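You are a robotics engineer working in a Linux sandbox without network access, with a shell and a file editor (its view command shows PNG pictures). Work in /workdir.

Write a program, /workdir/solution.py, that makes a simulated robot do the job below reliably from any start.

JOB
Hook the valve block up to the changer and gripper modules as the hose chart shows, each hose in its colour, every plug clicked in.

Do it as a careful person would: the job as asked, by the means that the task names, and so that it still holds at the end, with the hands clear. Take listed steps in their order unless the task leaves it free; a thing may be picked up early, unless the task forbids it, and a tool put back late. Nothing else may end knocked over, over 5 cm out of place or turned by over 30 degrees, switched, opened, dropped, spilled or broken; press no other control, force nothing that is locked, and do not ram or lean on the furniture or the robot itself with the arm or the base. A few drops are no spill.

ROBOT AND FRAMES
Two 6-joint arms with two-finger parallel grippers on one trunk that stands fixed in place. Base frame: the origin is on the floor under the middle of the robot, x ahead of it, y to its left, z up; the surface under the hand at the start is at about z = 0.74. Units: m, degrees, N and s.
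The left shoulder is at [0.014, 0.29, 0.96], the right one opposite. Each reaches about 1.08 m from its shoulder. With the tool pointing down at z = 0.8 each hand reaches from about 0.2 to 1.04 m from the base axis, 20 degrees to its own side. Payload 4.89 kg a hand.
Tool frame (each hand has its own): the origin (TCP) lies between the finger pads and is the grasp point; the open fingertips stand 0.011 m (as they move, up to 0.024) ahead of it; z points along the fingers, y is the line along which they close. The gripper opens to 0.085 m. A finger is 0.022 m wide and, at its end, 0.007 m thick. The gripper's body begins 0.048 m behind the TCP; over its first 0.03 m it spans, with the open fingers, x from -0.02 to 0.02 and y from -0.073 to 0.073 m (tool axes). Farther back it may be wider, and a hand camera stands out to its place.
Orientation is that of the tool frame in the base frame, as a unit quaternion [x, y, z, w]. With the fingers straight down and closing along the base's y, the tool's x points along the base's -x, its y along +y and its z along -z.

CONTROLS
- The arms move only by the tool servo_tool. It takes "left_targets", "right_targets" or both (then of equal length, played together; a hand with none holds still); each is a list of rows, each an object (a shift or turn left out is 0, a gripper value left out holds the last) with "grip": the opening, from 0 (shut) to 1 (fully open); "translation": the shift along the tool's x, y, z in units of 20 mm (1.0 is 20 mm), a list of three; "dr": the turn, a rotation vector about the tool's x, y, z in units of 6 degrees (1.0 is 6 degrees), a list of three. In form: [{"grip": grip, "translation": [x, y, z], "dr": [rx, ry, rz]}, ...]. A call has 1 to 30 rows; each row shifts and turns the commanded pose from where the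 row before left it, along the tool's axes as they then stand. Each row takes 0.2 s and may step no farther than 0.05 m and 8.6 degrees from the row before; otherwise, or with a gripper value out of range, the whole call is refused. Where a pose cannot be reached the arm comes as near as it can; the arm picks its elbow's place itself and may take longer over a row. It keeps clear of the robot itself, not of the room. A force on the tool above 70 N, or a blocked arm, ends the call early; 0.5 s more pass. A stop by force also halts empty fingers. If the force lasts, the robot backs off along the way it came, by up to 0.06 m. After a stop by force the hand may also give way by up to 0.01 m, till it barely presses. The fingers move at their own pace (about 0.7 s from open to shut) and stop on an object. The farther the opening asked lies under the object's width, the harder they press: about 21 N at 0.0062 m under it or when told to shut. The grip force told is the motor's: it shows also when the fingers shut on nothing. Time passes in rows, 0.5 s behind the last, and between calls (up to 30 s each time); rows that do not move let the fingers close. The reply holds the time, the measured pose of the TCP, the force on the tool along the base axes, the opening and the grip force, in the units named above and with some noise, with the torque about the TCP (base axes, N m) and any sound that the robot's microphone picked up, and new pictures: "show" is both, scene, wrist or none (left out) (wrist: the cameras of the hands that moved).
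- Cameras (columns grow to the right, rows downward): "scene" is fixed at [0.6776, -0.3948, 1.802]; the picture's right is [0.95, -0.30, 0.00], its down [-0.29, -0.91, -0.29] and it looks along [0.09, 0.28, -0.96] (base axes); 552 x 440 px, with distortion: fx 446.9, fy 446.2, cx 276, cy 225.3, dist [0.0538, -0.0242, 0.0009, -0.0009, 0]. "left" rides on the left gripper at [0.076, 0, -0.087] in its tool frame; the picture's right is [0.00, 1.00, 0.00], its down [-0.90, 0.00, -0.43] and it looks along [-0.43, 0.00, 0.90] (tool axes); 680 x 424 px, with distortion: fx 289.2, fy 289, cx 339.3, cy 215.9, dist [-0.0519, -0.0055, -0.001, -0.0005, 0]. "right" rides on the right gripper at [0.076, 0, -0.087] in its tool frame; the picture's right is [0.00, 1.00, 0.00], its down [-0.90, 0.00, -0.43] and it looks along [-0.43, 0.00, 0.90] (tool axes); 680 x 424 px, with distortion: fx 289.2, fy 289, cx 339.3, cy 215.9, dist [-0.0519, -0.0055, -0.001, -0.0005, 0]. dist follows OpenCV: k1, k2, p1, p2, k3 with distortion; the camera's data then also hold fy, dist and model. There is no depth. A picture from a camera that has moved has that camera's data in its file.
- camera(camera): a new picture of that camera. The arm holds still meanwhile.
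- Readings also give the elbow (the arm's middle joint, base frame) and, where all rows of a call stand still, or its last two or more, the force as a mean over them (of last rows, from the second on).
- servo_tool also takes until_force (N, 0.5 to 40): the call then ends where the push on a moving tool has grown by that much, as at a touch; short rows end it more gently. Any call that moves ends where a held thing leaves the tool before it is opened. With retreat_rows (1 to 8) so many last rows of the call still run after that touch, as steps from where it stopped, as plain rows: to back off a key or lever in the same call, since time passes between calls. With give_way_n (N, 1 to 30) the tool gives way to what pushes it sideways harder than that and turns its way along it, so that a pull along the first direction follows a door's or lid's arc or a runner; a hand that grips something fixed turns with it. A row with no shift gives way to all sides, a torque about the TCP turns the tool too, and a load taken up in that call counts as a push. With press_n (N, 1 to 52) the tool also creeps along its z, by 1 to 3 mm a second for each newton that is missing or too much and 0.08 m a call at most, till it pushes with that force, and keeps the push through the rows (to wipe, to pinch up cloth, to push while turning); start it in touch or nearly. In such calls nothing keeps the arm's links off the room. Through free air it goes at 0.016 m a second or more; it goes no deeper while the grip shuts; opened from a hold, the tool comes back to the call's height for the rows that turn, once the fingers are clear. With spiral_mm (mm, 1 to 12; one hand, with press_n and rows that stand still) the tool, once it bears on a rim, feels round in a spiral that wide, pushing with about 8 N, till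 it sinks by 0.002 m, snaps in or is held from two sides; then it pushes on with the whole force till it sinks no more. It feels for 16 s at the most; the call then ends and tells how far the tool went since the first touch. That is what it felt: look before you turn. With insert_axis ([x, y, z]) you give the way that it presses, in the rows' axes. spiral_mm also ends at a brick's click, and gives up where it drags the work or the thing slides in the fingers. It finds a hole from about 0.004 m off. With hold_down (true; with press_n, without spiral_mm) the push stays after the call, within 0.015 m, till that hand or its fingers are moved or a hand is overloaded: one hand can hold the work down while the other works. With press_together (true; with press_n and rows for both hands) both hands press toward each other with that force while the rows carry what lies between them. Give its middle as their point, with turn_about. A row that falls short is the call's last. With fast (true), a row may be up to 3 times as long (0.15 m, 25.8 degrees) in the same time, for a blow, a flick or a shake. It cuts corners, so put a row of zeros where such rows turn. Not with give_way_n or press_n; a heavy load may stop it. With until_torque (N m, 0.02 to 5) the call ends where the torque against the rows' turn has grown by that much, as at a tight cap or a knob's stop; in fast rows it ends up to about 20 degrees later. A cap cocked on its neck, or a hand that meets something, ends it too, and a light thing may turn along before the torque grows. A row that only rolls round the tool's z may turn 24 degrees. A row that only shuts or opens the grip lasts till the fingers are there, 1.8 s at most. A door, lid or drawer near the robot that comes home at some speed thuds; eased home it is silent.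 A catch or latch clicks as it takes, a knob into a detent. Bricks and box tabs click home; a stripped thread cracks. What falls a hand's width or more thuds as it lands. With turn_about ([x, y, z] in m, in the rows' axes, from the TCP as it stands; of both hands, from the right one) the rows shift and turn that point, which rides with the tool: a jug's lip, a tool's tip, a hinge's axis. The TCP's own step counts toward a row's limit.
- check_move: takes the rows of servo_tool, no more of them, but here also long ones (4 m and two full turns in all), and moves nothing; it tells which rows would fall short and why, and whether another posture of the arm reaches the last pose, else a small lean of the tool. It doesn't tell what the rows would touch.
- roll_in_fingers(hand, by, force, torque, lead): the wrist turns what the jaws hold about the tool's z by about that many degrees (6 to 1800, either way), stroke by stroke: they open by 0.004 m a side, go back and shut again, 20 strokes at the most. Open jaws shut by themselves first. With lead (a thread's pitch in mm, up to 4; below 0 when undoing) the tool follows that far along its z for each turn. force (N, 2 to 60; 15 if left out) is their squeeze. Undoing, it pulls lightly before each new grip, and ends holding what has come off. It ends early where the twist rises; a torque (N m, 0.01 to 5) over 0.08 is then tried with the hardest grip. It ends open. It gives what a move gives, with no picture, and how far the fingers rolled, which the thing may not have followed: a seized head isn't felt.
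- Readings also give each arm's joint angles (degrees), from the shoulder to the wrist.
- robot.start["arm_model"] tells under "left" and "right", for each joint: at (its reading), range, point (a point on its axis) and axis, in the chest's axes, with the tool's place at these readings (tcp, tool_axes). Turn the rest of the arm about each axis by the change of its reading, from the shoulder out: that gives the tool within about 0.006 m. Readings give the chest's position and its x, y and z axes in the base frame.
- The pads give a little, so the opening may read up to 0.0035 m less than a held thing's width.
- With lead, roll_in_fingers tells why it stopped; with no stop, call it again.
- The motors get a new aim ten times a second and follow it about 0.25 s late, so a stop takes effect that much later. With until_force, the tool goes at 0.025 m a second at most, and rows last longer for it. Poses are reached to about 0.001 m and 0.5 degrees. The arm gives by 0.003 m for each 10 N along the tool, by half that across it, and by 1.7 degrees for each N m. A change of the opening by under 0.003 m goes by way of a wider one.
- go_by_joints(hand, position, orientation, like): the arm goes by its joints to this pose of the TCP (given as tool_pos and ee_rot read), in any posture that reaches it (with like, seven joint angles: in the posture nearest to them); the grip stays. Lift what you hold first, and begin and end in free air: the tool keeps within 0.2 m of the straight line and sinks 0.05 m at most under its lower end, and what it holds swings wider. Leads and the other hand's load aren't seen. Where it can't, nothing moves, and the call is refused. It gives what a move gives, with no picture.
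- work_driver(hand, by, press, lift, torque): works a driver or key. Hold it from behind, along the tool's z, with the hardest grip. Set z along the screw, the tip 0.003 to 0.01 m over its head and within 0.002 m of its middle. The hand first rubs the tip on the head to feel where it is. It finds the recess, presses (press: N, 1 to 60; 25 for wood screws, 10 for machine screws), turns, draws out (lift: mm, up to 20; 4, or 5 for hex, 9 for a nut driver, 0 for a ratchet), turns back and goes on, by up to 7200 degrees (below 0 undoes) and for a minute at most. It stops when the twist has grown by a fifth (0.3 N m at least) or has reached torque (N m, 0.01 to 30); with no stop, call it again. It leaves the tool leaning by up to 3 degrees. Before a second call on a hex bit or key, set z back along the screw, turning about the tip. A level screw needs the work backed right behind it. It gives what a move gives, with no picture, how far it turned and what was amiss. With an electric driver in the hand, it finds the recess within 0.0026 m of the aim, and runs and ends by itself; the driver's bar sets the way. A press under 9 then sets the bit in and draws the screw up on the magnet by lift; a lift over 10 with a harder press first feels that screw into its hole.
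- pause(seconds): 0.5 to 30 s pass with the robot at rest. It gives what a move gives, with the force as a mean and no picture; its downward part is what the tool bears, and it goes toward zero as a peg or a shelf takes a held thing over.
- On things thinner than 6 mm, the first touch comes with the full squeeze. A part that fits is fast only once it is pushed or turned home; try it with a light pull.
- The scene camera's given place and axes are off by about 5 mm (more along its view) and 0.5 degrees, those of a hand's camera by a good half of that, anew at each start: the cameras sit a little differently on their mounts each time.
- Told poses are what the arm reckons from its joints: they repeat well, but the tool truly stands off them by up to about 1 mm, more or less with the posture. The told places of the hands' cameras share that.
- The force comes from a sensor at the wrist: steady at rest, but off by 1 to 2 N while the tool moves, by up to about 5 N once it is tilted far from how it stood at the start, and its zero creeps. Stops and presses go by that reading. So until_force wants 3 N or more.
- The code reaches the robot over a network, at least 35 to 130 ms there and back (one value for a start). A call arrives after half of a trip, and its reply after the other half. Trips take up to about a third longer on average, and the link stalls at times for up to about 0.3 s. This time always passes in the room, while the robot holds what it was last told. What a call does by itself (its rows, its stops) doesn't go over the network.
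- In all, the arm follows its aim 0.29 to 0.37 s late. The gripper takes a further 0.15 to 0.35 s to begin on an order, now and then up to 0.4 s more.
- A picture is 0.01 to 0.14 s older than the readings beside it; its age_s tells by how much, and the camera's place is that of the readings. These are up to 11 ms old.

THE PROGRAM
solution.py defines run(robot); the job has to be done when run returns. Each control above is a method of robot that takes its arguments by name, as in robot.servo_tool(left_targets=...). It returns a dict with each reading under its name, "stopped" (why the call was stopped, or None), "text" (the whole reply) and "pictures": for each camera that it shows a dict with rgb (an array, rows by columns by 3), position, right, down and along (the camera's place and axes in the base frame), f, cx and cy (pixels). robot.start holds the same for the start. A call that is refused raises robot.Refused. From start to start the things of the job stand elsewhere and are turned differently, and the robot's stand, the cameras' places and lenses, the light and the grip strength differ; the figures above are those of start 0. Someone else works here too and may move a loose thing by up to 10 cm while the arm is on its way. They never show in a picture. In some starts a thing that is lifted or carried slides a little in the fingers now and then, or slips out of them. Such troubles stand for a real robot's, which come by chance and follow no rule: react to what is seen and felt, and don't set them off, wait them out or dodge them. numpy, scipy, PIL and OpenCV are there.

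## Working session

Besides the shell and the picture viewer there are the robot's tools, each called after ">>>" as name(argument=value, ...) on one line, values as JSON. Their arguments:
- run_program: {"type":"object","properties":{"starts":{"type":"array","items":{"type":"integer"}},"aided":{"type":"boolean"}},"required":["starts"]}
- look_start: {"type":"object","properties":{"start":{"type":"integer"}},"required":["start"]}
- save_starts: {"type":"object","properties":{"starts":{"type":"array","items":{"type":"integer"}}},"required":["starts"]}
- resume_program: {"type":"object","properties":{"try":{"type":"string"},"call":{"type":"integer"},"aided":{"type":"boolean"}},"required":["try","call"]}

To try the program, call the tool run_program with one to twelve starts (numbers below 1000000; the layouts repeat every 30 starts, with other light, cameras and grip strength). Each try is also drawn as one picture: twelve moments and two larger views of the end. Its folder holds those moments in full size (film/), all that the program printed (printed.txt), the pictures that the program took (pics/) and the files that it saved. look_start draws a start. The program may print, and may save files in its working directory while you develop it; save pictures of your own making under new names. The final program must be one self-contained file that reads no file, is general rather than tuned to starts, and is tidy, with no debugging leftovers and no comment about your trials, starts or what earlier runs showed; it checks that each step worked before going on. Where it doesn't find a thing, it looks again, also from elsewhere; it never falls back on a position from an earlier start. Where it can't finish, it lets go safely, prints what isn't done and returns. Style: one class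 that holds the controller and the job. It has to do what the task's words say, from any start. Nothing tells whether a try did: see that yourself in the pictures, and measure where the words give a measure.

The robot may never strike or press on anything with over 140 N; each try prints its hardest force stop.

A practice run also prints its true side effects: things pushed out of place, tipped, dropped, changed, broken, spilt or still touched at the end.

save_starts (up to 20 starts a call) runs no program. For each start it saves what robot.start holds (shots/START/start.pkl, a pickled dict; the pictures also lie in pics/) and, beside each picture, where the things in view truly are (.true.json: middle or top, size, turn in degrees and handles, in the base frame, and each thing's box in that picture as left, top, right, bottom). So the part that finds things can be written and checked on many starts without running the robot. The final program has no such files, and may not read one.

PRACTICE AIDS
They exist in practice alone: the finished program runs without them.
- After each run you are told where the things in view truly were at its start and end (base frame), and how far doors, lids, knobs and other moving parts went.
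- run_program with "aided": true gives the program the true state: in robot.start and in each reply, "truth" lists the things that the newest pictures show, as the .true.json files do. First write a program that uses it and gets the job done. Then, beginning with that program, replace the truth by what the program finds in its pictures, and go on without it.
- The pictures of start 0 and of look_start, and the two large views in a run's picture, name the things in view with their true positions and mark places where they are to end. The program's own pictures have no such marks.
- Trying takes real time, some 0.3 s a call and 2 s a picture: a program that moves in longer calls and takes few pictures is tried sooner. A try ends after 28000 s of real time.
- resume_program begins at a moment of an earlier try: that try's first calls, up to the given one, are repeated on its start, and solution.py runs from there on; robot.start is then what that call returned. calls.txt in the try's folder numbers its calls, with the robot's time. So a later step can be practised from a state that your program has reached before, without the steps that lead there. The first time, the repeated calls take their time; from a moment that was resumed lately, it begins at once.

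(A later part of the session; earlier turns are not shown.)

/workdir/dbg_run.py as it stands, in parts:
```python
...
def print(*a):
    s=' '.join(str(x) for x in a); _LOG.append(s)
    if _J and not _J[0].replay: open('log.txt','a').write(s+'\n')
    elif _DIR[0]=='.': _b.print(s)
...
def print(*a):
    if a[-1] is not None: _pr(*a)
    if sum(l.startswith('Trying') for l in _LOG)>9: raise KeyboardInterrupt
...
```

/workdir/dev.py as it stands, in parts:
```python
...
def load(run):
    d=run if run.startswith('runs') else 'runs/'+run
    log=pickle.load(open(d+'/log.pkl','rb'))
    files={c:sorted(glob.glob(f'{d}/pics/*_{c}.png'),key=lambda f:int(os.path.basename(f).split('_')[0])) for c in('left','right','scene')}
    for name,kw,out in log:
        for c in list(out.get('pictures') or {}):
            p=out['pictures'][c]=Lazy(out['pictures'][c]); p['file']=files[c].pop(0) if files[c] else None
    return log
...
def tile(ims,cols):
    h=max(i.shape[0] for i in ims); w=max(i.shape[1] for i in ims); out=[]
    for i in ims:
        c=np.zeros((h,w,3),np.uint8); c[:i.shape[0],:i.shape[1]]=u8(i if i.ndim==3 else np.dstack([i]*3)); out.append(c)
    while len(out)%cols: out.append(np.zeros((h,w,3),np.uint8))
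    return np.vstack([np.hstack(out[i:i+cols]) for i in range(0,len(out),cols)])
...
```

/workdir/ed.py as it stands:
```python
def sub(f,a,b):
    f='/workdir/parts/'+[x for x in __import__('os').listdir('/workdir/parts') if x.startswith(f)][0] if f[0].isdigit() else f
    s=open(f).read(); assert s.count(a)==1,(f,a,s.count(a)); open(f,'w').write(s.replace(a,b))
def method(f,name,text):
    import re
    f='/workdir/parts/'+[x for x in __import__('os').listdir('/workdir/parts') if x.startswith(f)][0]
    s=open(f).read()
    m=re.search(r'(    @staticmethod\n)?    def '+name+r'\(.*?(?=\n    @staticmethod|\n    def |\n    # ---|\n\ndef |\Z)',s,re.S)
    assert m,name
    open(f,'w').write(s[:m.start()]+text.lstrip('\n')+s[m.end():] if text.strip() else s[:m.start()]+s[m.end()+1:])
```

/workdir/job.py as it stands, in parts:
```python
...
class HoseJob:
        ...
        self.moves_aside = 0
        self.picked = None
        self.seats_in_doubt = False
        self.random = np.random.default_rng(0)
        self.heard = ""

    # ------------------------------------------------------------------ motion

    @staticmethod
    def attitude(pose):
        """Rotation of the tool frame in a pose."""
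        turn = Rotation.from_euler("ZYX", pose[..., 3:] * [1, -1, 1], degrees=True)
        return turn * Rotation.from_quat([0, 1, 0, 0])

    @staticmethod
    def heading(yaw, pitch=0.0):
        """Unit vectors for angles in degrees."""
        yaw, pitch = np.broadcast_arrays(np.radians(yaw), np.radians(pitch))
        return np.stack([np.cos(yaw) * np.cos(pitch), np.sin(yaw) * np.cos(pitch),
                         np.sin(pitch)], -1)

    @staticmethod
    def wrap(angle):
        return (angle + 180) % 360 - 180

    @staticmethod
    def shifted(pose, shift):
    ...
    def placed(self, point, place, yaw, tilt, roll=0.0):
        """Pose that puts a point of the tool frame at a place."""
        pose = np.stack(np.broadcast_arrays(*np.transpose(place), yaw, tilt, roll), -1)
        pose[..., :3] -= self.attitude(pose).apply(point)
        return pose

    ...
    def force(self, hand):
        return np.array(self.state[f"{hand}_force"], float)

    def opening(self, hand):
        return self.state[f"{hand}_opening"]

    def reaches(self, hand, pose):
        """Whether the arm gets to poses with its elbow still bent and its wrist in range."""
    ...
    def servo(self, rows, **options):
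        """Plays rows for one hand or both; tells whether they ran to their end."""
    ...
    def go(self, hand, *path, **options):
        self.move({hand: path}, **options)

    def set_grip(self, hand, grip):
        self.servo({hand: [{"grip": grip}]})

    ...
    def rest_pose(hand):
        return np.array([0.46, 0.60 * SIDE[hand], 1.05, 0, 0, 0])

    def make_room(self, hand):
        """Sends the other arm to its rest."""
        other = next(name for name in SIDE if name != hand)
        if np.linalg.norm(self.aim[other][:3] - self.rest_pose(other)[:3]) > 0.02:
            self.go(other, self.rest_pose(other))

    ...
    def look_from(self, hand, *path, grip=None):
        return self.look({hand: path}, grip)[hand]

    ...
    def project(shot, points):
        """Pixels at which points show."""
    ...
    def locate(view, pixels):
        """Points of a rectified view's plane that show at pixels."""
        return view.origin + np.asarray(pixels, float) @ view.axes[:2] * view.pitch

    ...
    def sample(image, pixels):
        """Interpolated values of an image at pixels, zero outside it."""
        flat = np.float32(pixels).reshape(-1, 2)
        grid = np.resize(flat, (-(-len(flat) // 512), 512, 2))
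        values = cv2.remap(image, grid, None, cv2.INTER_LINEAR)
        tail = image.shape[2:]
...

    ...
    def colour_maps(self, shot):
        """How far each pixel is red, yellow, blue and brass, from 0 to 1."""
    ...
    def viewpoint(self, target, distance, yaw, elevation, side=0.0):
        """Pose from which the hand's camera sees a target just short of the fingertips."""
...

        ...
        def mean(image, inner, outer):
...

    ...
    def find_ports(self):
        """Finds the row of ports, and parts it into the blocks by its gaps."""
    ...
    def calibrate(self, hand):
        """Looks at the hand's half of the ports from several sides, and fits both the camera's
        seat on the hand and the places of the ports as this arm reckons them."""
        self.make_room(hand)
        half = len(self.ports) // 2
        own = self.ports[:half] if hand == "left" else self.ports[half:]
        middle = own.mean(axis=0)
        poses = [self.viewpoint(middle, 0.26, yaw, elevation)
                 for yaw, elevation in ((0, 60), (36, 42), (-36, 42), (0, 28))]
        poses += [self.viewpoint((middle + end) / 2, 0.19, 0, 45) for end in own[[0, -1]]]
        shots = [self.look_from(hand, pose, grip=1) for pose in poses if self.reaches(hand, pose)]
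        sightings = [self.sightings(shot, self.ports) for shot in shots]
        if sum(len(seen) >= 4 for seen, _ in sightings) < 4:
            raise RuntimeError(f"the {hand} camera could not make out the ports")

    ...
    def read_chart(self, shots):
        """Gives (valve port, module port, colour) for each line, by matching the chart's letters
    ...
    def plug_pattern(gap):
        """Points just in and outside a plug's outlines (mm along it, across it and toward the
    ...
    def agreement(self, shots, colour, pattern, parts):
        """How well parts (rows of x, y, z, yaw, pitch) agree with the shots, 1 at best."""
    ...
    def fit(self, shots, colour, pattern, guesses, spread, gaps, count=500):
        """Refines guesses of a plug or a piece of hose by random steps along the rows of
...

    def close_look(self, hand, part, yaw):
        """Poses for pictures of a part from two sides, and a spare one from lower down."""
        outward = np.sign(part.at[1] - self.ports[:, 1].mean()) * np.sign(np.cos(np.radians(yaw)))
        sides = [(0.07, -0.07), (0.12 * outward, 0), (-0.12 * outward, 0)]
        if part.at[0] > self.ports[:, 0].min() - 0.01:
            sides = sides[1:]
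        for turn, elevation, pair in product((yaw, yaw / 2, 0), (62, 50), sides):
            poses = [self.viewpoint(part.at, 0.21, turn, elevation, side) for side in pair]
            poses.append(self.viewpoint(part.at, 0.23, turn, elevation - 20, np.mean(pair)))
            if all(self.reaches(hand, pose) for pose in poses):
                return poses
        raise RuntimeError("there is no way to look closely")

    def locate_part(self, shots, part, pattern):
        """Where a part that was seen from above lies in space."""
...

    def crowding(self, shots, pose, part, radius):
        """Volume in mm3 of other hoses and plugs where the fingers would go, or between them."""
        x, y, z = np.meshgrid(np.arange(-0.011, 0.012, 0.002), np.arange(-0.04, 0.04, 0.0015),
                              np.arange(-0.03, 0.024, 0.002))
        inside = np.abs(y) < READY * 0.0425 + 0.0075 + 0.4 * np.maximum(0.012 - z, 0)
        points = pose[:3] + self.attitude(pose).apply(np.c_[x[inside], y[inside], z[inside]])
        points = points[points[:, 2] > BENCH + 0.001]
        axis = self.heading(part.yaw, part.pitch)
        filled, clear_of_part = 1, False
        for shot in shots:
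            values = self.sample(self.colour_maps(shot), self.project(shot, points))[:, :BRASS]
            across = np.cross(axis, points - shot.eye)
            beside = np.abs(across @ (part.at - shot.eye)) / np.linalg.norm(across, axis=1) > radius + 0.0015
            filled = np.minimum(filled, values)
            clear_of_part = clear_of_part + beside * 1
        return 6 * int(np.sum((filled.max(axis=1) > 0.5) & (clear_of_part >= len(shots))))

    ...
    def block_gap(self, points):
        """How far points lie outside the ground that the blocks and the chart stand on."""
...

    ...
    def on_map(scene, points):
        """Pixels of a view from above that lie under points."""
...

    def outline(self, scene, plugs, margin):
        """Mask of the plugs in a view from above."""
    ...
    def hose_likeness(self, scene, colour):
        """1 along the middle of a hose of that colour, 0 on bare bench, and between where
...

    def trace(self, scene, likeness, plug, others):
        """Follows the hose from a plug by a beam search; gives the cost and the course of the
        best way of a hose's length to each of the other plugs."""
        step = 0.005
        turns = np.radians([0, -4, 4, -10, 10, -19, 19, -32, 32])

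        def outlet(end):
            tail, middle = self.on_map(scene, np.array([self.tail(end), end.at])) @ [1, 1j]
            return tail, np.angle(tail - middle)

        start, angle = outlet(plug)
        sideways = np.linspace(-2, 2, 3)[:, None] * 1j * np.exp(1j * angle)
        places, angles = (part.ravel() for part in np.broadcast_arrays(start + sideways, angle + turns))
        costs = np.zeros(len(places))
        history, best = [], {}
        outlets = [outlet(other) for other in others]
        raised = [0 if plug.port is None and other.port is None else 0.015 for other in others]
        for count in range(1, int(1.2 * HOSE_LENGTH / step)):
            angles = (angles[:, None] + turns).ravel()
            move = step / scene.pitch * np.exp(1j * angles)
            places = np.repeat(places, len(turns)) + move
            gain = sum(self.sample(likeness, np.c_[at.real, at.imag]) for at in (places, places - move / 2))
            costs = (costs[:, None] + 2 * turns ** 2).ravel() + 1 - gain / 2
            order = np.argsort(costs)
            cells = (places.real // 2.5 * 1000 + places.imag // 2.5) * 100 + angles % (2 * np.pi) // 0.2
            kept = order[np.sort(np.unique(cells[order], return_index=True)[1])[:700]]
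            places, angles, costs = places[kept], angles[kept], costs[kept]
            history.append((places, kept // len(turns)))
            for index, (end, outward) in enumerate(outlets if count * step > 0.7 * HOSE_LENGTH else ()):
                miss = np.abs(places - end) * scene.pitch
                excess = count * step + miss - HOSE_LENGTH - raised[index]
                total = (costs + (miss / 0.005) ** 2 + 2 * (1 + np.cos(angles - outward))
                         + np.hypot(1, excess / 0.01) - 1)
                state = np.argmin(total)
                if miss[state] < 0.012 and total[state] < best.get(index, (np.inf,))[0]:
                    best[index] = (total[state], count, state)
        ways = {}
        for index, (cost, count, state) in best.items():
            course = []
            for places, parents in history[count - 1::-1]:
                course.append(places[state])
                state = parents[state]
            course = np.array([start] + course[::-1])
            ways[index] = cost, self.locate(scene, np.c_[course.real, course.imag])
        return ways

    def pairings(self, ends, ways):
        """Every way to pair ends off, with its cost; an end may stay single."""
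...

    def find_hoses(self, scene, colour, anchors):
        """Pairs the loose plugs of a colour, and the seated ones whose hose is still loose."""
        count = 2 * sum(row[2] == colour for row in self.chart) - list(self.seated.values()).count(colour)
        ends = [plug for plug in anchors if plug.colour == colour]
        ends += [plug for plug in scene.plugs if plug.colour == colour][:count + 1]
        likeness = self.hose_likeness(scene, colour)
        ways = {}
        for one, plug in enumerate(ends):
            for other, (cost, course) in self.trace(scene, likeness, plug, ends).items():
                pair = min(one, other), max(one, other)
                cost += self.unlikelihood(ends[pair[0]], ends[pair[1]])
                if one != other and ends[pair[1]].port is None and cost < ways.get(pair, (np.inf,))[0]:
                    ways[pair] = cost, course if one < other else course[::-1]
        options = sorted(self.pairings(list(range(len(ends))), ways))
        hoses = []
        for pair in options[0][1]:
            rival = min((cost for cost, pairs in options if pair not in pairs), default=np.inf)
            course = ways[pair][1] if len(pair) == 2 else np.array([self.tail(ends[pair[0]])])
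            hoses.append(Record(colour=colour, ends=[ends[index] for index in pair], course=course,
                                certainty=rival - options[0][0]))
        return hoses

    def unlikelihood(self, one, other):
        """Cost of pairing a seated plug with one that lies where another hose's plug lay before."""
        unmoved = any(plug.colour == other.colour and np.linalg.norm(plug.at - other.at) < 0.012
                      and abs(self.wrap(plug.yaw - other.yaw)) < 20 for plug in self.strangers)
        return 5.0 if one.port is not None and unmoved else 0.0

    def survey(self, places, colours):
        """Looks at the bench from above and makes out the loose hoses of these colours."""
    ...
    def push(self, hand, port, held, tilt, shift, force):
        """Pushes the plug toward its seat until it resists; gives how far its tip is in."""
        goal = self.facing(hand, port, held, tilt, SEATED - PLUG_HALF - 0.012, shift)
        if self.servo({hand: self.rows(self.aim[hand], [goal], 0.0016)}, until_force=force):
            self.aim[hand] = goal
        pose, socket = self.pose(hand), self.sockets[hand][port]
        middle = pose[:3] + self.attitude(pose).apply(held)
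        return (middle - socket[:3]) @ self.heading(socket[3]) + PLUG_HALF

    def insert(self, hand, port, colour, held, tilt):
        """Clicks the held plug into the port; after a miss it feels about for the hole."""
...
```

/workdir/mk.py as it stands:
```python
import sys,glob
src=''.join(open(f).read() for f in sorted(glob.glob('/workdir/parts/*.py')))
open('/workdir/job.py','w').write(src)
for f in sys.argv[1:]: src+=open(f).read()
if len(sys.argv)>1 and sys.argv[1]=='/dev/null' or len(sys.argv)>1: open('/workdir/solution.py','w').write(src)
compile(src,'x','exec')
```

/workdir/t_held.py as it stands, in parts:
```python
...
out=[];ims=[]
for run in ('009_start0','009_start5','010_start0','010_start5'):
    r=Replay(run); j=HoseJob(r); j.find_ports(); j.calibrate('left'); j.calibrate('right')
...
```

View /workdir/tmp/a.png

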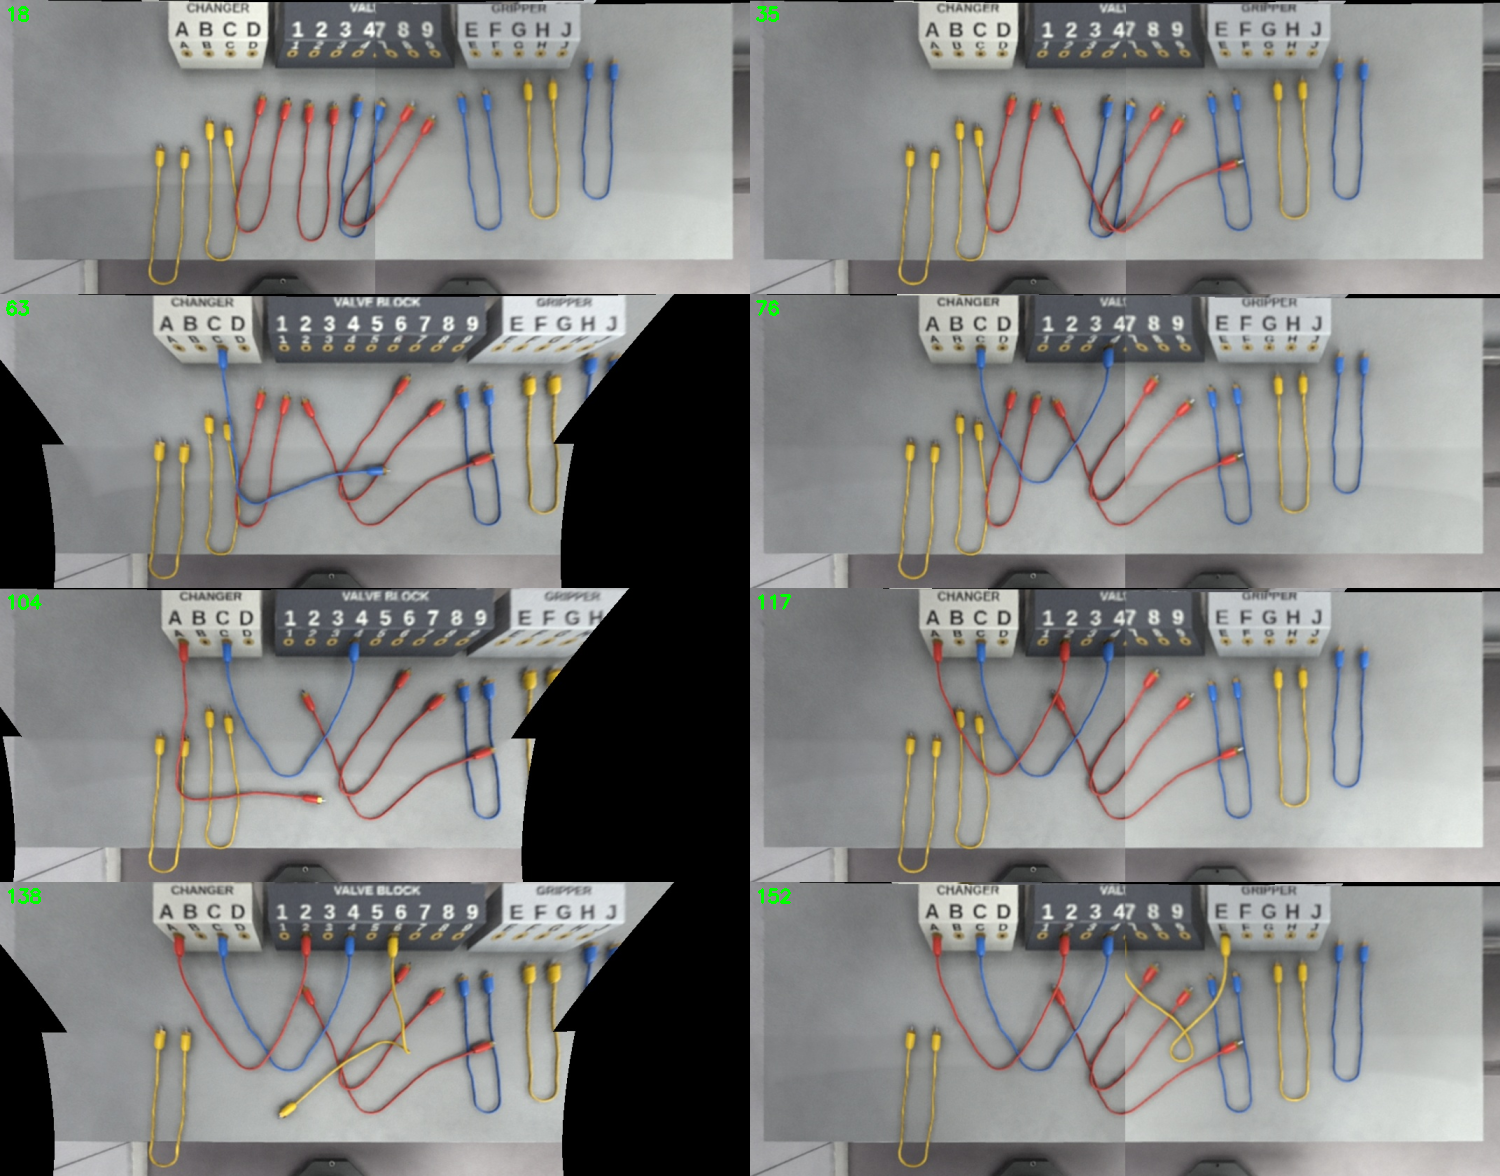

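```bash
cd /workdir; python - <<'E'
import json,glob
for f in glob.glob('shots/0/pics/*scene*.true.json'):
    d=json.load(open(f))
    for t in (d if isinstance(d,list) else d.get('things',d)):
        if 'plug' not in t['name'] and 'hose' not in t['name'] or 'chart' in t['name']: print(t)
E
tail -40 runs/010_start5/printed.txt | cut -c1-200; python - <<'E'
import sys; sys.path.insert(0,'/workdir')
from dev import *
log=load('010_start5')
for n,k,o in log:
    if 'until_force' in k: print(o['stopped'],'|',o['text'][:300].replace('\n',' / ')); break
print([ (k,v) for k,v in log[40][2].items() if k not in('text','pictures','truth')][:30])
E
```

```text
6 seated; aside 0 | a move ended early: out of reach
stopped in row 14 (left hand): the force on the tool changed by as much as was asked; the commanded pose now lies on the row's line, as far along as the tool got | clock: 115.6 / left_tool_pos: [0.8794, 0.2538, 0.801] / left_ee_rot: [-0.002, 0.985, 0.002, 0.171] / left_force: [3.5, -0.1, -3.1] / left_ft_torque: [0.02, -0.19, 0.04] / left_opening: 0.014 / left_finger_force: 34.5 / left_joint angles: [2.6, 51.5, 0.0, 74.3, 145.5, 91.2, 2.7] / left_elbow: [0.392, 0.3981, 1.2251]
[('stopped', None), ('clock', 93.0), ('left_tool_pos', [0.8233, 0.0297, 0.7672]), ('left_ee_rot', [0.062, 0.983, -0.011, 0.172]), ('left_force', [-0.3, -0.9, -2.0]), ('left_ft_torque', [0.1, -0.15, 0.08]), ('left_opening', 0.0228), ('left_finger_force', 0.0), ('left_joint angles', [19.2, 57.1, 0.0, 68.8, 145.4, 94.1, 11.3]), ('left_elbow', [0.3951, 0.2959, 1.1911]), ('right_tool_pos', [0.5493, -0.6192, 1.0812]), ('right_ee_rot', [-0.551, 0.72, 0.256, 0.336]), ('right_force', [3.0, 2.3, 1.0]), ('right_ft_torque', [-0.29, 0.27, 0.24]), ('right_opening', 0.0852), ('right_finger_force', 0.1), ('right_joint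 angles', [-54.0, 13.6, 0.0, 87.7, 64.7, 53.3, -141.3]), ('right_elbow', [0.124, -0.497, 1.3728]), ("left joints allow a turn about the tool's z of", [180.0, -160.0]), ('chest position', [-0.0001, -0.0001, 0.9601]), ('chest axes', [[1.0, 0.0, 0.0], [0.0, 1.0, 0.0], [0.0, 0.0, 1.0]])]
```

```bash
cd /workdir; cp -r parts tmp/parts_v1; cat > parts/00_head.py <<'E'
"""Hooks the valve block up to the changer and gripper modules as the hose chart shows.

The hand cameras find the ports, read the chart and trace the hoses. Each hose is hoisted by
one plug until it hangs free, so that it comes to lie on top of the others; that plug is
clicked in, and then the one that trails.

A pose is [x, y, z, yaw, tilt, roll] of the TCP: with all angles zero the fingers point down,
and tilt swings their tips forward, in the direction of yaw.
"""
from functools import lru_cache
from itertools import combinations, permutations, product
from types import SimpleNamespace as Record

import cv2
import numpy as np
from scipy.optimize import least_squares, linear_sum_assignment
from scipy.spatial import cKDTree
from scipy.spatial.transform import Rotation

SIDE = {"left": 1, "right": -1}
COLOURS = ("red", "yellow", "blue")
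YELLOW, BRASS = 1, 3                            # colour maps; that of brass follows COLOURS
AHEAD, LEFT, UP = np.eye(3)

BENCH = 0.74
APRON, WING = 0.345, 0.32                       # bench in front of the ports, and beside them
BLOCK_TOP = BENCH + 0.085
CARRY = BENCH + 0.125                           # height of the TCP over blocks and hoses

CAMERA = np.array([0.076, 0.0, -0.087])         # hand camera in the tool frame
CLEAR_ROWS = 236                                # picture rows that the fingers never cover
HEEL = np.array([0.011, 0.0, 0.024])            # lowest corner of a tilted fingertip
STROKE = 0.085                                  # widest opening of the fingers

HOSE_RADIUS = 0.002
HOSE_LENGTH = 0.445
HOSE_STEP = 0.005                               # between the points of a traced hose
PLUG_RADIUS = 0.007
PLUG_HALF = 0.021                               # from a plug's middle to its tip or tail
SEATED = 0.011                                  # from a seated plug's middle to the face
HANG = HOSE_LENGTH + 2 * PLUG_HALF              # of a hose that is held by one plug


class HoseJob:
    """Controller of both arms, and the job that they do."""

    def __init__(self, robot):
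        self.robot = robot
        self.state = robot.start
        self.random = np.random.default_rng(0)
        self.aim = {hand: np.zeros(6) for hand in SIDE}
        self.aim = {hand: self.pose(hand) for hand in SIDE}
        self.heard = ""
        self.holder = None                      # hand that has taken something
        self.mount = {hand: np.zeros(6) for hand in SIDE}
        self.white = {}
        self.ports = self.block = None          # places from left to right, and their blocks
        self.sockets = {}                       # x, y, z and yaw of the ports for each hand
        self.chart = []
        self.seated = {}                        # colour of the plug in each filled port
        self.seats_in_doubt = False
        self.trailing = 0.0                     # y of the begun hose's loose plug
        self.strangers = []                     # plugs of the other loose hoses
        self.setbacks = []                      # places where something went wrong
        self.fruitless = 0                      # steps since the last gain
E
python - <<'E'
from ed import *
method('10','shifted','''
    @staticmethod
    def shifted(pose, shift):
        moved = np.array(pose, float)
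        moved[..., :3] += shift
        return moved

    def backed(self, pose, distance):
        """A pose drawn back along the fingers."""
        return self.shifted(pose, -distance * self.attitude(pose).apply(UP))
''')
method('10','set_grip','''
    def feel(self, hand, goal, force, step=0.004):
        """Moves toward a pose until the push on the tool has grown by a force."""
        if self.servo({hand: self.rows(self.aim[hand], [goal], step)}, until_force=force):
            self.aim[hand] = goal

    def set_grip(self, hand, opening):
        self.servo({hand: [{"grip": opening / STROKE}]})
''')
sub('30','''        self.make_room(hand)
        half = len(self.ports) // 2
''','''        self.make_room(hand)
        self.mount[hand] = np.zeros(6)
        half = len(self.ports) // 2
''')
method('50','close_look','''
    def close_look(self, hand, part, yaw):
        """Pictures of a part from one side, and then along the way that the fingers will come."""
        outward = np.sign(part.at[1] - self.ports[:, 1].mean()) * np.sign(np.cos(np.radians(yaw)))
        sides = (outward,) if part.at[0] > self.ports[:, 0].min() - 0.01 else (outward, -outward)
        for turn, elevation, side in product((yaw, yaw / 2, 0), (68, 58, 48), sides):
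            poses = [self.viewpoint(part.at, 0.21, turn, elevation, off) for off in (0.11 * side, 0)]
            if self.reaches(hand, np.array(poses)).all():
                return [self.look_from(hand, pose, grip=0) for pose in poses]
        raise RuntimeError("there is no way to look closely")
''')
method('50','crowding','''
    def cover(self, shot, plug):
        """Area in mm2 of a plug that hoses of other colours hide."""
        along, across = np.mgrid[-16:19, -5:6].reshape(2, -1)
        sleeve, tip = along < 3, (along >= 3) & (np.abs(across) < 3)
        axis = self.heading(plug.yaw, plug.pitch)
        sideways = np.cross(axis, shot.eye - plug.at)
        points = plug.at + np.c_[along, across] @ [axis, sideways / np.linalg.norm(sideways)] / 1000
        foreign = self.sample(self.colour_maps(shot), self.project(shot, points))[:, :BRASS] > 0.5
        foreign[:, plug.colour] = False
        foreign[tip, YELLOW] = False
        return int(np.sum(foreign.any(axis=1) & (sleeve | tip)))
''')
method('55','trace','''
    def trace(self, scene, likeness, plug, others):
        """Follows the hose from a plug by a beam search. Gives cost and course of the best way
        of a hose's length to each of the other plugs, and under None as far as it shows."""
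        turns = np.radians([0, -4, 4, -10, 10, -19, 19, -32, 32])

        def outlet(end):
            tail, middle = self.on_map(scene, np.array([self.tail(end), end.at])) @ [1, 1j]
            return tail, np.angle(tail - middle)

        start, angle = outlet(plug)
        sideways = np.linspace(-2, 2, 3)[:, None] * 1j * np.exp(1j * angle)
        places, angles = (part.ravel() for part in np.broadcast_arrays(start + sideways, angle + turns))
        costs = np.zeros(len(places))
        history, best = [], {None: (np.inf,)}
        outlets = [outlet(other) for other in others]
        raised = [0 if plug.port is None and other.port is None else 0.015 for other in others]
        for count in range(1, int(1.2 * HOSE_LENGTH / HOSE_STEP)):
            length = count * HOSE_STEP
            angles = (angles[:, None] + turns).ravel()
            move = HOSE_STEP / scene.pitch * np.exp(1j * angles)
            places = np.repeat(places, len(turns)) + move
            gain = sum(self.sample(likeness, np.c_[at.real, at.imag]) for at in (places, places - move / 2))
            costs = (costs[:, None] + 2 * turns ** 2).ravel() + 1 - gain / 2
            order = np.argsort(costs)
            cells = (places.real // 2.5 * 1000 + places.imag // 2.5) * 100 + angles % (2 * np.pi) // 0.2
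            kept = order[np.sort(np.unique(cells[order], return_index=True)[1])[:700]]
            places, angles, costs = places[kept], angles[kept], costs[kept]
            history.append((places, kept // len(turns)))
            if length < HOSE_LENGTH:
                best[None] = min(best[None], (costs[0] - 0.35 * count, count, 0))
            for index, (end, outward) in enumerate(outlets if length > 0.7 * HOSE_LENGTH else ()):
                miss = np.abs(places - end) * scene.pitch
                excess = length + miss - HOSE_LENGTH - raised[index]
                total = (costs + (miss / 0.005) ** 2 + 2 * (1 + np.cos(angles - outward))
                         + np.hypot(1, excess / 0.01) - 1)
                state = np.argmin(total)
                if miss[state] < 0.012 and total[state] < best.get(index, (np.inf,))[0]:
                    best[index] = (total[state], count, state)
        ways = {}
        for index, (cost, count, state) in best.items():
            course = []
            for places, parents in history[count - 1::-1]:
                course.append(places[state])
                state = parents[state]
            course = np.array([start] + course[::-1])
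            ways[index] = cost, self.locate(scene, np.c_[course.real, course.imag])
        return ways
''')
method('55','find_hoses','''
    def find_hoses(self, scene, colour, anchors):
        """Pairs the loose plugs of a colour, and the seated ones whose hose is still loose."""
        count = 2 * sum(row[2] == colour for row in self.chart) - list(self.seated.values()).count(colour)
        ends = [plug for plug in anchors if plug.colour == colour]
        ends += [plug for plug in scene.plugs if plug.colour == colour][:count + 1]
        likeness = self.hose_likeness(scene, colour)
        ways = {}
        for one, plug in enumerate(ends):
            traced = self.trace(scene, likeness, plug, ends)
            ways[one,] = traced.pop(None)
            for other, (cost, course) in traced.items():
                pair = min(one, other), max(one, other)
                cost += self.unlikelihood(ends[pair[0]], ends[pair[1]])
                if one != other and ends[pair[1]].port is None and cost < ways.get(pair, (np.inf,))[0]:
                    ways[pair] = cost, course if one < other else course[::-1]
        options = sorted(self.pairings(list(range(len(ends))), ways))
        hoses = []
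        for pair in options[0][1]:
            rival = min((cost for cost, pairs in options if pair not in pairs), default=np.inf)
            hoses.append(Record(colour=colour, ends=[ends[index] for index in pair], course=ways[pair][1],
                                certainty=rival - options[0][0]))
        return hoses
''')
sub('55','return 5.0 if one.port','return 10.0 if one.port')
open('parts/55_hoses.py','a').write('''
    def clutter(self, scene, hoses):
        """Places where a hose or plug shows that is not one of these hoses."""
        coloured = scene.maps[..., :BRASS] > 0.25
        for hose in hoses:
            plugs = self.outline(scene, hose.ends, 0.004)
            course = np.int32(np.round(self.on_map(scene, hose.course)))
            coloured[cv2.polylines(np.uint8(plugs), [course], False, 1, 7) > 0, hose.colour] = False
            coloured[plugs & (hose.colour != YELLOW), YELLOW] = False
        return scene.ground[cv2.morphologyEx(np.uint8(coloured.any(axis=2)), cv2.MORPH_OPEN, np.ones((2, 2))) > 0]

    def level_axes(self, yaw):
        return self.heading(np.array([yaw, yaw + 90]))

    def body(self, course, plugs):
        """Points along a hose's course and round plugs."""
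        rim = np.array(list(product((-0.015, -0.005, 0.005, 0.018), (-0.005, 0.005))))
        return np.vstack([course] + [plug.at + rim @ self.level_axes(plug.yaw) for plug in plugs])

    def hemming(self, part, points, reach=0.014):
        """How far points intrude where the fingers take a part: 1 on it, 0 from `reach` away."""
        offsets = np.abs((points - part.at) @ self.level_axes(part.yaw).T + [0.002, 0])
        gap = np.linalg.norm(np.maximum(offsets - [0.016, PLUG_RADIUS], 0), axis=1).min(initial=1)
        return max(1 - gap / reach, 0) ** 1.5
''')
E
cat > parts/60_handle.py <<'E'

    # ---------------------------------------------------------------- handling

    @staticmethod
    def grip_point(tilt):
        """Middle of a held plug in the tool frame, the fingers tilted that much against it."""
        cos, sin = np.cos(np.radians(tilt)), np.sin(np.radians(tilt))
        return HEEL + 0.015 * np.array([-cos, 0, sin]) + 0.0058 * np.array([-sin, 0, -cos])

    def clears_blocks(self, pose):
        """Whether fingers, knuckles and camera keep off the blocks in a pose."""
        corners = np.array([(-0.011, 0.02, 0.02), (0.011, 0.02, 0.02), (-0.02, 0.056, -0.05),
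                            (0.02, 0.056, -0.05), (0.1, 0.046, -0.08)])
        corners = pose[:3] + self.attitude(pose).apply(np.r_[corners, corners * [1, -1, 1]])
        return np.all((self.block_gap(corners) > 0.002) | (corners[:, 2] > BLOCK_TOP))

    def plug_grasp(self, hand, plug, port):
        """Pose in which a hand can take a plug so as to put it into a port, or None."""
        for tilt, turns in product((20, 28), (0, -np.sign(plug.yaw))):
            held = self.grip_point(tilt)
            poses = self.placed(held, [plug.at, self.ports[port] - 0.006 * AHEAD], [plug.yaw + 360 * turns, 0],
                                [np.clip(tilt + plug.pitch, -10, 38), tilt])
            if self.reaches(hand, np.r_[poses, self.backed(poses, 0.09)]).all() and self.clears_blocks(poses[0]):
                return poses[0]
        return None

    def setbacks_at(self, at):
        """How often something went wrong at about this place."""
        return sum(np.linalg.norm((at - place)[:2]) < 0.025 for place in self.setbacks)

    def take(self, hand, pose, width):
        """Grips something of that width. The fingers come down shut and open just above it, to
        part the hoses that hang near by."""
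        self.go(hand, self.backed(pose, 0.09), self.backed(pose, width + 0.02), grip=0)
        self.feel(hand, self.backed(pose, width + 0.0035), 6)
        self.set_grip(hand, width + 0.009)
        self.feel(hand, pose, 12, step=0.003)
        if np.linalg.norm(self.pose(hand)[:3] - pose[:3]) > 0.0045:
            raise RuntimeError("something is in the fingers' way")
        self.set_grip(hand, 0)
        if not max(width - 0.0035, 0.0015) < self.opening(hand) < width + 0.0025:
            raise RuntimeError("the fingers missed it")
        self.holder = hand

    def let_go(self, hand):
        self.holder = None
        self.set_grip(hand, 2 * PLUG_RADIUS + 0.009)
        self.go(hand, self.backed(self.aim[hand], 0.025), self.backed(self.aim[hand], 0.09))

    def carry(self, hand, *path, **options):
        """Moves with something in the fingers, and checks that it is still there."""
        before = self.opening(hand)
        self.go(hand, *path, **options)
        if self.opening(hand) < 0.5 * before:
            raise RuntimeError("it slipped out of the fingers")

    def tow(self, hand, *path):
        """Carries slowly, and stops before a hose that is caught can pull a plug out."""
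        self.carry(hand, *path, until_force=5 + max(self.fruitless - 4, 0))

    def flight(self, start, drop, landing, end):
        """Poses that lift a hose until a length `drop` of it hangs free, carry it over to where
        its lower plug is to land, and pay it out from there on the way to the pose `end`."""
        face = self.ports[:, 0].mean()
        spot = np.array([face - APRON + 0.115, landing, BENCH])
        way = (end[:3] - spot) * [1, 1, 0]
        radius, span = drop - 0.015, np.linalg.norm(way)
        angles = np.linspace(0, np.arcsin(min(span / radius, 0.8)), 5)[:, None]
        places = [(np.clip(start[0], spot[0], face - 0.07), start[1], CARRY),
                  (np.clip(start[0], spot[0], face - 0.13), start[1], BENCH + drop + 0.06),
                  spot + (drop + 0.06) * UP, *spot + radius * (np.sin(angles) * way / span + np.cos(angles) * UP)]
        return np.vstack([self.backed(start, 0.03), self.placed(np.zeros(3), places, 0, 55 * drop / HANG), end])

    def fly(self, hand, path):
        """Follows a flight; it eases in and out of the traverse, so that the hose doesn't swing."""
        self.carry(hand, *path[:2], step=0.025)
        self.tow(hand, path[2])
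        share = np.linspace(0, 1, 28)[1:, None]
        share -= np.sin(2 * np.pi * share) / (2 * np.pi)
        self.carry(hand, *path[2] + share * (path[3] - path[2]), rest=3)
        self.carry(hand, *path[4:], step=0.02)

    def recover(self):
        """Puts down what a hand still holds, and lifts both hands clear."""
        hand, self.holder = self.holder, None
        if hand and self.opening(hand) > 0.0015:
            here, face = self.aim[hand], self.ports[:, 0].mean()
            aside = 0.4 * max(here[2] - CARRY, 0) * np.sign(0.2 * SIDE[hand] - here[1])
            place = np.array([np.clip(here[0], face - APRON + 0.1, face - 0.15), here[1] + aside, CARRY, here[3], 20, 0])
            self.go(hand, self.shifted(here, max(CARRY - here[2], 0) * UP), place, step=0.025)
            self.feel(hand, self.shifted(place, (BENCH + 0.032 - CARRY) * UP), 5, step=0.01)
            self.let_go(hand)
        for hand in SIDE:
            if self.aim[hand][2] < CARRY - 0.015:
                self.let_go(hand)

    # -------------------------------------------------------------- connecting

    def pick_plug(self, hand, rough, port):
        """Looks closely at a plug and takes it; gives its place in the tool frame and the tilt
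        of the fingers against it."""
        wary = self.setbacks_at(rough.at) < 3
        self.setbacks.append(rough.at)
        self.make_room(hand)
        shots = self.close_look(hand, rough, self.plug_grasp(hand, rough, port)[3])
        plug = self.locate_part(shots, rough, self.plug_pattern)
        if abs(plug.at[2] - BENCH - PLUG_RADIUS) < 0.002 and abs(plug.pitch) < 5:
            plug.at[2], plug.pitch = (plug.at[2] + BENCH + PLUG_RADIUS) / 2, 0.0
        if plug.score < 0.4:
            raise RuntimeError("the plug is not where it was seen")
        pose = self.plug_grasp(hand, plug, port)
        if pose is None or (wary and self.cover(shots[-1], plug) > 15):
            self.setbacks.append(rough.at)
            raise RuntimeError("the plug can't be got at")
        self.take(hand, pose, 2 * PLUG_RADIUS)
        return self.attitude(pose).inv().apply(plug.at - self.aim[hand][:3]), pose[4] - plug.pitch

    def facing(self, hand, port, held, tilt, gap, shift=(0, 0, 0)):
        """Pose that holds the plug in line with a port, its tip `gap` short of the face."""
        socket = self.sockets[hand][port]
        return self.placed(held, socket[:3] + shift - (PLUG_HALF + gap) * self.heading(socket[3]),
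                           socket[3], tilt)

    def over_port(self, hand, port, held, tilt, rise=0.028):
        return self.facing(hand, port, held, tilt, 0.011, rise * UP - 0.3 * (rise - 0.028) * AHEAD)

    def hoisting(self, hand, start, port, side, tilt):
        """The flight of a hose to a port, its other plug landing on that side of it."""
        end = self.over_port(hand, port, self.grip_point(tilt), tilt, 0.065)
        return self.flight(start, HANG, self.ports[port, 1] + 0.28 * side, end)

    def connect_first(self, hand, plug, port, side):
        """Hoists a loose hose by a plug, and clicks that into a port."""
        held, tilt = self.pick_plug(hand, plug, port)
        self.trailing = self.ports[port, 1] + 0.24 * side
        self.fly(hand, self.hoisting(hand, self.aim[hand], port, side, tilt))
        self.setbacks.pop()
        self.insert(hand, port, held, tilt)

    def connect_second(self, hand, plug, port, anchor):
        """Carries a begun hose's loose plug to its port, the hose kept slack, and clicks it in."""
        held, tilt = self.pick_plug(hand, plug, port)
        start = self.aim[hand]
        lifted = self.backed(start, CARRY - start[2])
        lifted[0] = min(lifted[0], self.ports[port, 0] - 0.05)
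        toward = (self.ports[anchor] - lifted[:3]) * [1, 1, 0]
        slack = toward * max(1 - 0.33 / np.linalg.norm(toward), 0)
        self.tow(hand, self.shifted(self.backed(start, 0.02), 0.1 * slack), self.shifted(lifted, 0.6 * slack),
                 self.over_port(hand, port, held, tilt, 0.065))
        self.setbacks.pop()
        self.trailing = self.ports[port, 1]
        self.insert(hand, port, held, tilt)

    def held_plug(self, hand, port, held, tilt, swing):
        """Place in the tool frame and tilt of the plug as a picture shows it, and the line of
        sight, along which its place stays uncertain; None if it doesn't show there."""
        self.carry(hand, self.over_port(hand, port, held, tilt), step=0.025, rest=1, show="wrist")
        shot, pose = self.shot(hand, self.state["pictures"][hand]), self.pose(hand)
        back = self.attitude(pose).inv()
        at = pose[:3] + back.inv().apply(held)
        sight = (at - shot.eye) / np.linalg.norm(at - shot.eye)
        spread = [[*0.003 * np.cross(sight, LEFT), 0, 0], [*0.001 * LEFT, 0, 0], [0, 0, 0, 0, swing]]
        plug = self.fit([shot], self.wanted_colour(port), self.plug_pattern, [*at, pose[3], pose[4] - tilt],
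                        spread, (2.5, 1.8, 1.2, 0.9, 0.7, 0.7))
        if plug.score < 0.35 or abs(plug.pitch) > 20:
            return None
        return back.apply(plug.at - pose[:3]) * [1, 0, 1], pose[4] - plug.pitch, back.apply(sight)

    def push(self, hand, port, held, tilt, shift, force):
        """Pushes the plug toward its seat until it resists; gives how far its tip is in."""
        self.feel(hand, self.facing(hand, port, held, tilt, SEATED - PLUG_HALF - 0.012, shift), force, step=0.0016)
        pose, socket = self.pose(hand), self.sockets[hand][port]
        middle = pose[:3] + self.attitude(pose).apply(held)
        return (middle - socket[:3]) @ self.heading(socket[3]) + PLUG_HALF

    def insert(self, hand, port, held, tilt):
        """Clicks the held plug into the port. After a miss it feels about for the hole, and then
        allows for the plug's having turned in the fingers."""
        for swing in (0, 7):
            seen = self.held_plug(hand, port, held, tilt, swing)
            if seen is None:
                continue
            held, tilt, sight = seen
            for attempt, up in enumerate((0, 0, 0.003, -0.003)):
                self.carry(hand, self.facing(hand, port, held, tilt, 0.007, up * UP), step=0.012)
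                depth = self.push(hand, port, held, tilt, up * UP, 12)
                if "snap" not in self.heard and depth > 0.003:
                    depth = self.push(hand, port, held, tilt, up * UP, 18)
                if "snap" in self.heard:
                    self.seated[port] = self.wanted_colour(port)
                    self.let_go(hand)
                    return
                if attempt == 0 and abs(depth) < 0.006:
                    held = held - sight * depth / self.attitude(self.aim[hand]).apply(sight)[0]
            self.carry(hand, self.facing(hand, port, held, tilt, 0.011), step=0.012)
        raise RuntimeError("the plug would not click in")

    def seat_scores(self, shot, hand, port, outs):
        """How well a shot shows a port's plug standing out of its seat by these distances."""
        socket = self.sockets[hand][port]
        parts = np.c_[socket[:3] - np.outer(SEATED + outs, self.heading(socket[3])),
                      np.tile([socket[3], 0], (len(outs), 1))]
        return self.agreement([shot], self.wanted_colour(port), self.plug_pattern(1.2), parts)

    def check_seats(self):
        """Looks which plugs are seated, and clicks in anew one that stands out of its port."""
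        outs = np.arange(-0.002, 0.011, 0.0005)
        for ports in np.array_split(np.arange(len(self.ports)), 4):
            middle = self.ports[ports].mean(axis=0) - 0.015 * AHEAD
            hand = "left" if middle[1] > 0 else "right"
            self.make_room(hand)
            scores = np.zeros((len(ports), len(outs)))
            for side in (0, 0.06, -0.06):
                shot = self.look_from(hand, self.viewpoint(middle, 0.22, 0, 60, side), grip=1)
                scores = np.maximum(scores, [self.seat_scores(shot, hand, port, outs) for port in ports])
                home = (scores.max(axis=1) > 0.35) & (outs[scores.argmax(axis=1)] < 0.004)
                if all(home == np.isin(ports, list(self.seated))):
                    break
            for port, seated, score in zip(ports.tolist(), home, scores):
                if seated:
                    self.seated[port] = self.wanted_colour(port)
                elif self.seated.pop(port, None) is not None:
                    self.trailing = self.ports[port, 1]
                    if score.max() > 0.35:
                        self.reseat(hand, port, outs[score.argmax()])
        self.seats_in_doubt = False

    def reseat(self, hand, port, out):
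        held = self.grip_point(20)
        self.take(hand, self.facing(hand, port, held, 20, out + SEATED - PLUG_HALF), 2 * PLUG_RADIUS)
        self.carry(hand, self.facing(hand, port, held, 20, 0.011), step=0.005)
        self.insert(hand, port, held, 20)
E
cat > parts/65_aside.py <<'E'

    # ------------------------------------------------------------- drawing out

    def hose_holds(self, scene, hose):
        """Places to take a hose by, the best first: in the open, and near a loose plug."""
        clutter, tethered = self.clutter(scene, [hose]), hose.ends[0].port is not None
        holds = []
        for index in range(8, len(hose.course) - 6, 2):
            at, run = hose.course[index], hose.course[index + 2] - hose.course[index - 2]
            behind, ahead = index * HOSE_STEP, max(HOSE_LENGTH - index * HOSE_STEP, 0.03)
            hold = Record(colour=hose.colour, at=at, yaw=np.degrees(np.arctan2(run[1], run[0])), eye=scene.eye,
                          behind=behind, drop=(ahead if tethered else max(ahead, behind)) + 2 * PLUG_HALF)
            rest = self.body(np.delete(hose.course, np.s_[index - 6:index + 7], axis=0), hose.ends)
            hold.cost = (3 * self.hemming(hold, np.r_[clutter, rest]) + self.setbacks_at(at)
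                         + 6 * (ahead if tethered else min(ahead, behind)))
            if at[0] > self.ports[:, 0].mean() - APRON + 0.008 and (behind > 0.18 or not tethered):
                holds.append(hold)
        return sorted(holds, key=lambda hold: hold.cost)

    def drawing(self, pose, hold, anchor):
        """The flight that lays a plug of a hose in the open, in reach of the hand that needs it."""
        face = self.ports[:, 0].mean()
        if anchor is None:
            side = np.sign(pose[1] + 1e-6)
            landing, end = -0.05 * side, [face - APRON + 0.15, 0.22 * side]
        else:
            port = next(sum(row[:2]) - anchor for row in self.chart if anchor in row[:2])
            side = np.sign(anchor - port)
            landing = self.ports[anchor, 1] + 0.16 * side
            end = [face - APRON + 0.115 + 0.2 * hold.drop, landing - 0.6 * hold.drop * side]
        path = self.flight(pose, hold.drop, landing, np.r_[end, BENCH + 0.045, 0, 0, 0])
        if anchor is not None:
            tail = self.ports[anchor] - (SEATED + PLUG_HALF) * AHEAD
            spans = path[1:, :3] - tail
            path[1:, :3] = tail + spans * np.minimum(0.95 * hold.behind / np.linalg.norm(spans, axis=1), 1)[:, None]
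        return path

    def draw_out(self, scene, hose):
        """Takes a hose whose plugs can't be got at by the hose itself, and lays it on top."""
        anchor = hose.ends[0].port
        for hold, hand, turn in product(self.hose_holds(scene, hose), SIDE, (0, 180)):
            pose = self.placed(HEEL * UP, hold.at, self.wrap((hold.yaw + 90) % 180 - 90 + turn), 0)
            path = np.vstack([pose, self.drawing(pose, hold, anchor)])
            if SIDE[hand] * hold.at[1] > -0.1 and self.clears_blocks(pose) and self.reaches(hand, path).all():
                break
        else:
            self.setbacks.append(hose.course[len(hose.course) // 2])
            raise RuntimeError("there is no place to take the hose by")
        self.setbacks.append(hold.at)
        self.make_room(hand)
        piece = self.locate_part(self.close_look(hand, hold, pose[3]), hold, self.hose_pattern)
        tip = np.r_[piece.at[:2], BENCH if piece.at[2] < BENCH + 0.005 else piece.at[2] - 0.0035]
        pose = self.placed(HEEL * UP, tip, pose[3] + self.wrap(piece.yaw - hold.yaw), 0)
        if piece.score < 0.4 or not self.clears_blocks(pose):
            raise RuntimeError("the hose is not where it was seen")
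        self.take(hand, pose, 2 * HOSE_RADIUS)
        self.fly(hand, self.drawing(pose, hold, anchor))
        self.setbacks.pop()
        self.let_go(hand)

    def drawing_cost(self, hose):
        """Cost of drawing a hose out; it grows with each setback along the hose."""
        places = np.reshape(self.setbacks, (-1, 3))[:, :2]
        along = cKDTree(hose.course[:, :2]).query(places)[0] < 0.012
        return 2.4 + 0.8 * np.sum(along) + 3 * (len(hose.course) < 30)
E
cat > parts/70_job.py <<'E'

    # --------------------------------------------------------------------- job

    def wanted_colour(self, port):
        return next(row[2] for row in self.chart if port in row[:2])

    def open_rows(self):
        return [row for row in self.chart if not all(port in self.seated for port in row[:2])]

    def arch(self, row):
        """The course that a row's hose is likely to take once it is connected."""
        one, other = self.ports[list(row[:2])] - (SEATED + PLUG_HALF) * AHEAD
        depth = np.sqrt(max((HOSE_LENGTH / 2 - 0.02) ** 2 - ((one - other)[1] / 2) ** 2, 0))
        share = np.linspace(-1, 1, 80)[:, None]
        return (one + other) / 2 + share * (one - other) / 2 - depth * (1 - np.abs(share) ** 1.6) * AHEAD

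    def landings(self, row):
        """Each port to begin a row with and side for the other plug to land on, with its cost."""
        landings = []
        for (port, second), side in product(permutations(row[:2]), (1, -1)):
            at = self.ports[port] + [-0.18, 0.24 * side, BENCH + PLUG_RADIUS - self.ports[port, 2]]
            if self.ports[-1, 1] - WING + 0.2 < at[1] < self.ports[0, 1] + WING - 0.2:
                trailing = Record(at=at, yaw=90 * side, pitch=0)
                stranded = all(self.plug_grasp(hand, trailing, second) is None for hand in SIDE)
                landings.append((port, side, stranded + 0.3 * (side != np.sign(port - second))))
        return landings

    def first_moves(self, hose, landings):
        """For each plug of a hose that can be hoisted, the best way to do so. The other plug had
        best land on the side toward which the hose is bent."""
        runs = np.diff(hose.course, axis=0)
        bend = np.sign(np.cross(runs[:-1], runs[1:])[:, 2].sum())
        moves = []
        for plug, natural in zip(hose.ends, (-bend, bend)):
            options = []
            for (port, side, cost), hand in product(landings, SIDE):
                pose = self.plug_grasp(hand, plug, port)
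                if pose is not None and self.reaches(hand, self.hoisting(hand, pose, port, side, pose[4])).all():
                    across = max(-SIDE[hand] * self.ports[port, 1], 0) + max(-SIDE[hand] * plug.at[1], 0) / 3
                    options.append(Record(cost=cost + 0.25 * (side != natural) + 2 * across,
                                          plug=plug, hand=hand, port=port, side=side))
            moves += sorted(options, key=lambda move: move.cost)[:1]
        return moves

    def clashes(self, scene, hose, plug, rows):
        """What it costs to hoist a hose by a plug while each of the other hoses, by its index, still
        lies loose, and once each of the rows is connected."""
        near = cKDTree(hose.course[:, :2])
        colours = self.sample(scene.maps, self.on_map(scene, hose.course))[:, :BRASS]
        costs = {row: self.hemming(plug, self.arch(row), 0.025)
                 + 0.15 * (near.query(self.arch(row)[:, :2])[0].min() < 0.01) for row in rows}
        for index, other in enumerate(scene.hoses):
            gaps, places = near.query(other.course[:, :2])
            crossings = colours[places[gaps < 0.004]]
            on_top = np.any(crossings[:, other.colour] > np.maximum(crossings[:, hose.colour], 0.3))
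            costs[index] = 1.5 * self.hemming(plug, self.body(other.course, other.ends)) + 0.4 * on_top
        return costs

    def possible_moves(self, scene, rows):
        """The ways to begin each row with each hose of its colour; one is to draw it out first."""
        clutter = self.clutter(scene, scene.hoses)
        landings = {row: self.landings(row) for row in rows}
        moves = {}
        for index, hose in enumerate(scene.hoses):
            doubt = 1.5 * (len(hose.ends) == 1)
            for row in (row for row in rows if row[2] == hose.colour):
                moves[row, index] = self.first_moves(hose, landings[row])
                for move in moves[row, index]:
                    far = hose.course[np.linalg.norm(hose.course - self.tail(move.plug), axis=1) > 0.015]
                    own = self.body(far, [end for end in hose.ends if end is not move.plug])
                    move.cost += (1.5 * self.hemming(move.plug, np.r_[clutter, own]) + doubt
                                  + self.setbacks_at(move.plug.at))
                    move.clashes = self.clashes(scene, hose, move.plug, rows)
                moves[row, index].append(Record(cost=self.drawing_cost(hose) + doubt, plug=None, clashes={}))
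        return moves

    def plan(self, scene, rows):
        """Hose and move to go on with, so that all rows cost the least in the end."""
        moves = self.possible_moves(scene, rows)

        @lru_cache(maxsize=None)
        def best(left, unused):
            plans = [(12.0 * len(left), None, None)]
            for row, index in product(left, unused):
                if (row, index) in moves:
                    around = [done for done in rows if done not in left] + list(unused - {index})
                    later = 0.97 * best(left - {row}, unused - {index})[0]
                    plans += [(later + move.cost + sum(move.clashes.get(thing, 0) for thing in around),
                               scene.hoses[index], move) for move in moves[row, index]]
            return min(plans, key=lambda plan: plan[0])

        return best(frozenset(rows), frozenset(range(len(scene.hoses))))[1:]

    def begin_row(self, rows):
        """Chooses a row and a hose for it, and plugs in its first end."""
        middle = (self.ports[0, 1] + self.ports[-1, 1]) / 2 + 0.04 * np.sin(2 * self.fruitless)
        scene = self.survey({hand: middle + 0.25 * side for hand, side in SIDE.items()}, {row[2] for row in rows})
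        hose, move = self.plan(scene, rows)
        if hose is None:
            raise RuntimeError("no hose of a wanted colour is in sight")
        if move.plug is None:
            self.draw_out(scene, hose)
        else:
            self.strangers = [end for other in scene.hoses if other is not hose for end in other.ends]
            self.connect_first(move.hand, move.plug, move.port, move.side)

    def follow_hose(self, anchor):
        """The view from above and the hose of a seated plug; it looks anew while in doubt."""
        between = self.ports[anchor, 1] + np.clip((self.trailing - self.ports[anchor, 1]) / 2, -0.15, 0.15)
        sightings = []
        for offset in (0, 0.1, -0.1):
            place = between + offset + 0.04 * np.sin(2 * self.fruitless)
            hand = "left" if place > 0 else "right"
            self.make_room(hand)
            scene = self.survey({hand: place}, [self.seated[anchor]])
            hose = next(hose for hose in scene.hoses if hose.ends[0].port == anchor)
            sightings.append((scene, hose))
            if len(hose.ends) == 2 and hose.certainty > 3:
                break
        return max(sightings, key=lambda seen: (len(seen[1].ends), seen[1].certainty))

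    def finish_row(self, row):
        """Follows the hose from the row's seated plug, and plugs in its other end."""
        anchor, port = row[:2] if row[0] in self.seated else row[1::-1]
        scene, hose = self.follow_hose(anchor)
        plug = hose.ends[-1]
        if plug.port is None:
            self.trailing = plug.at[1]
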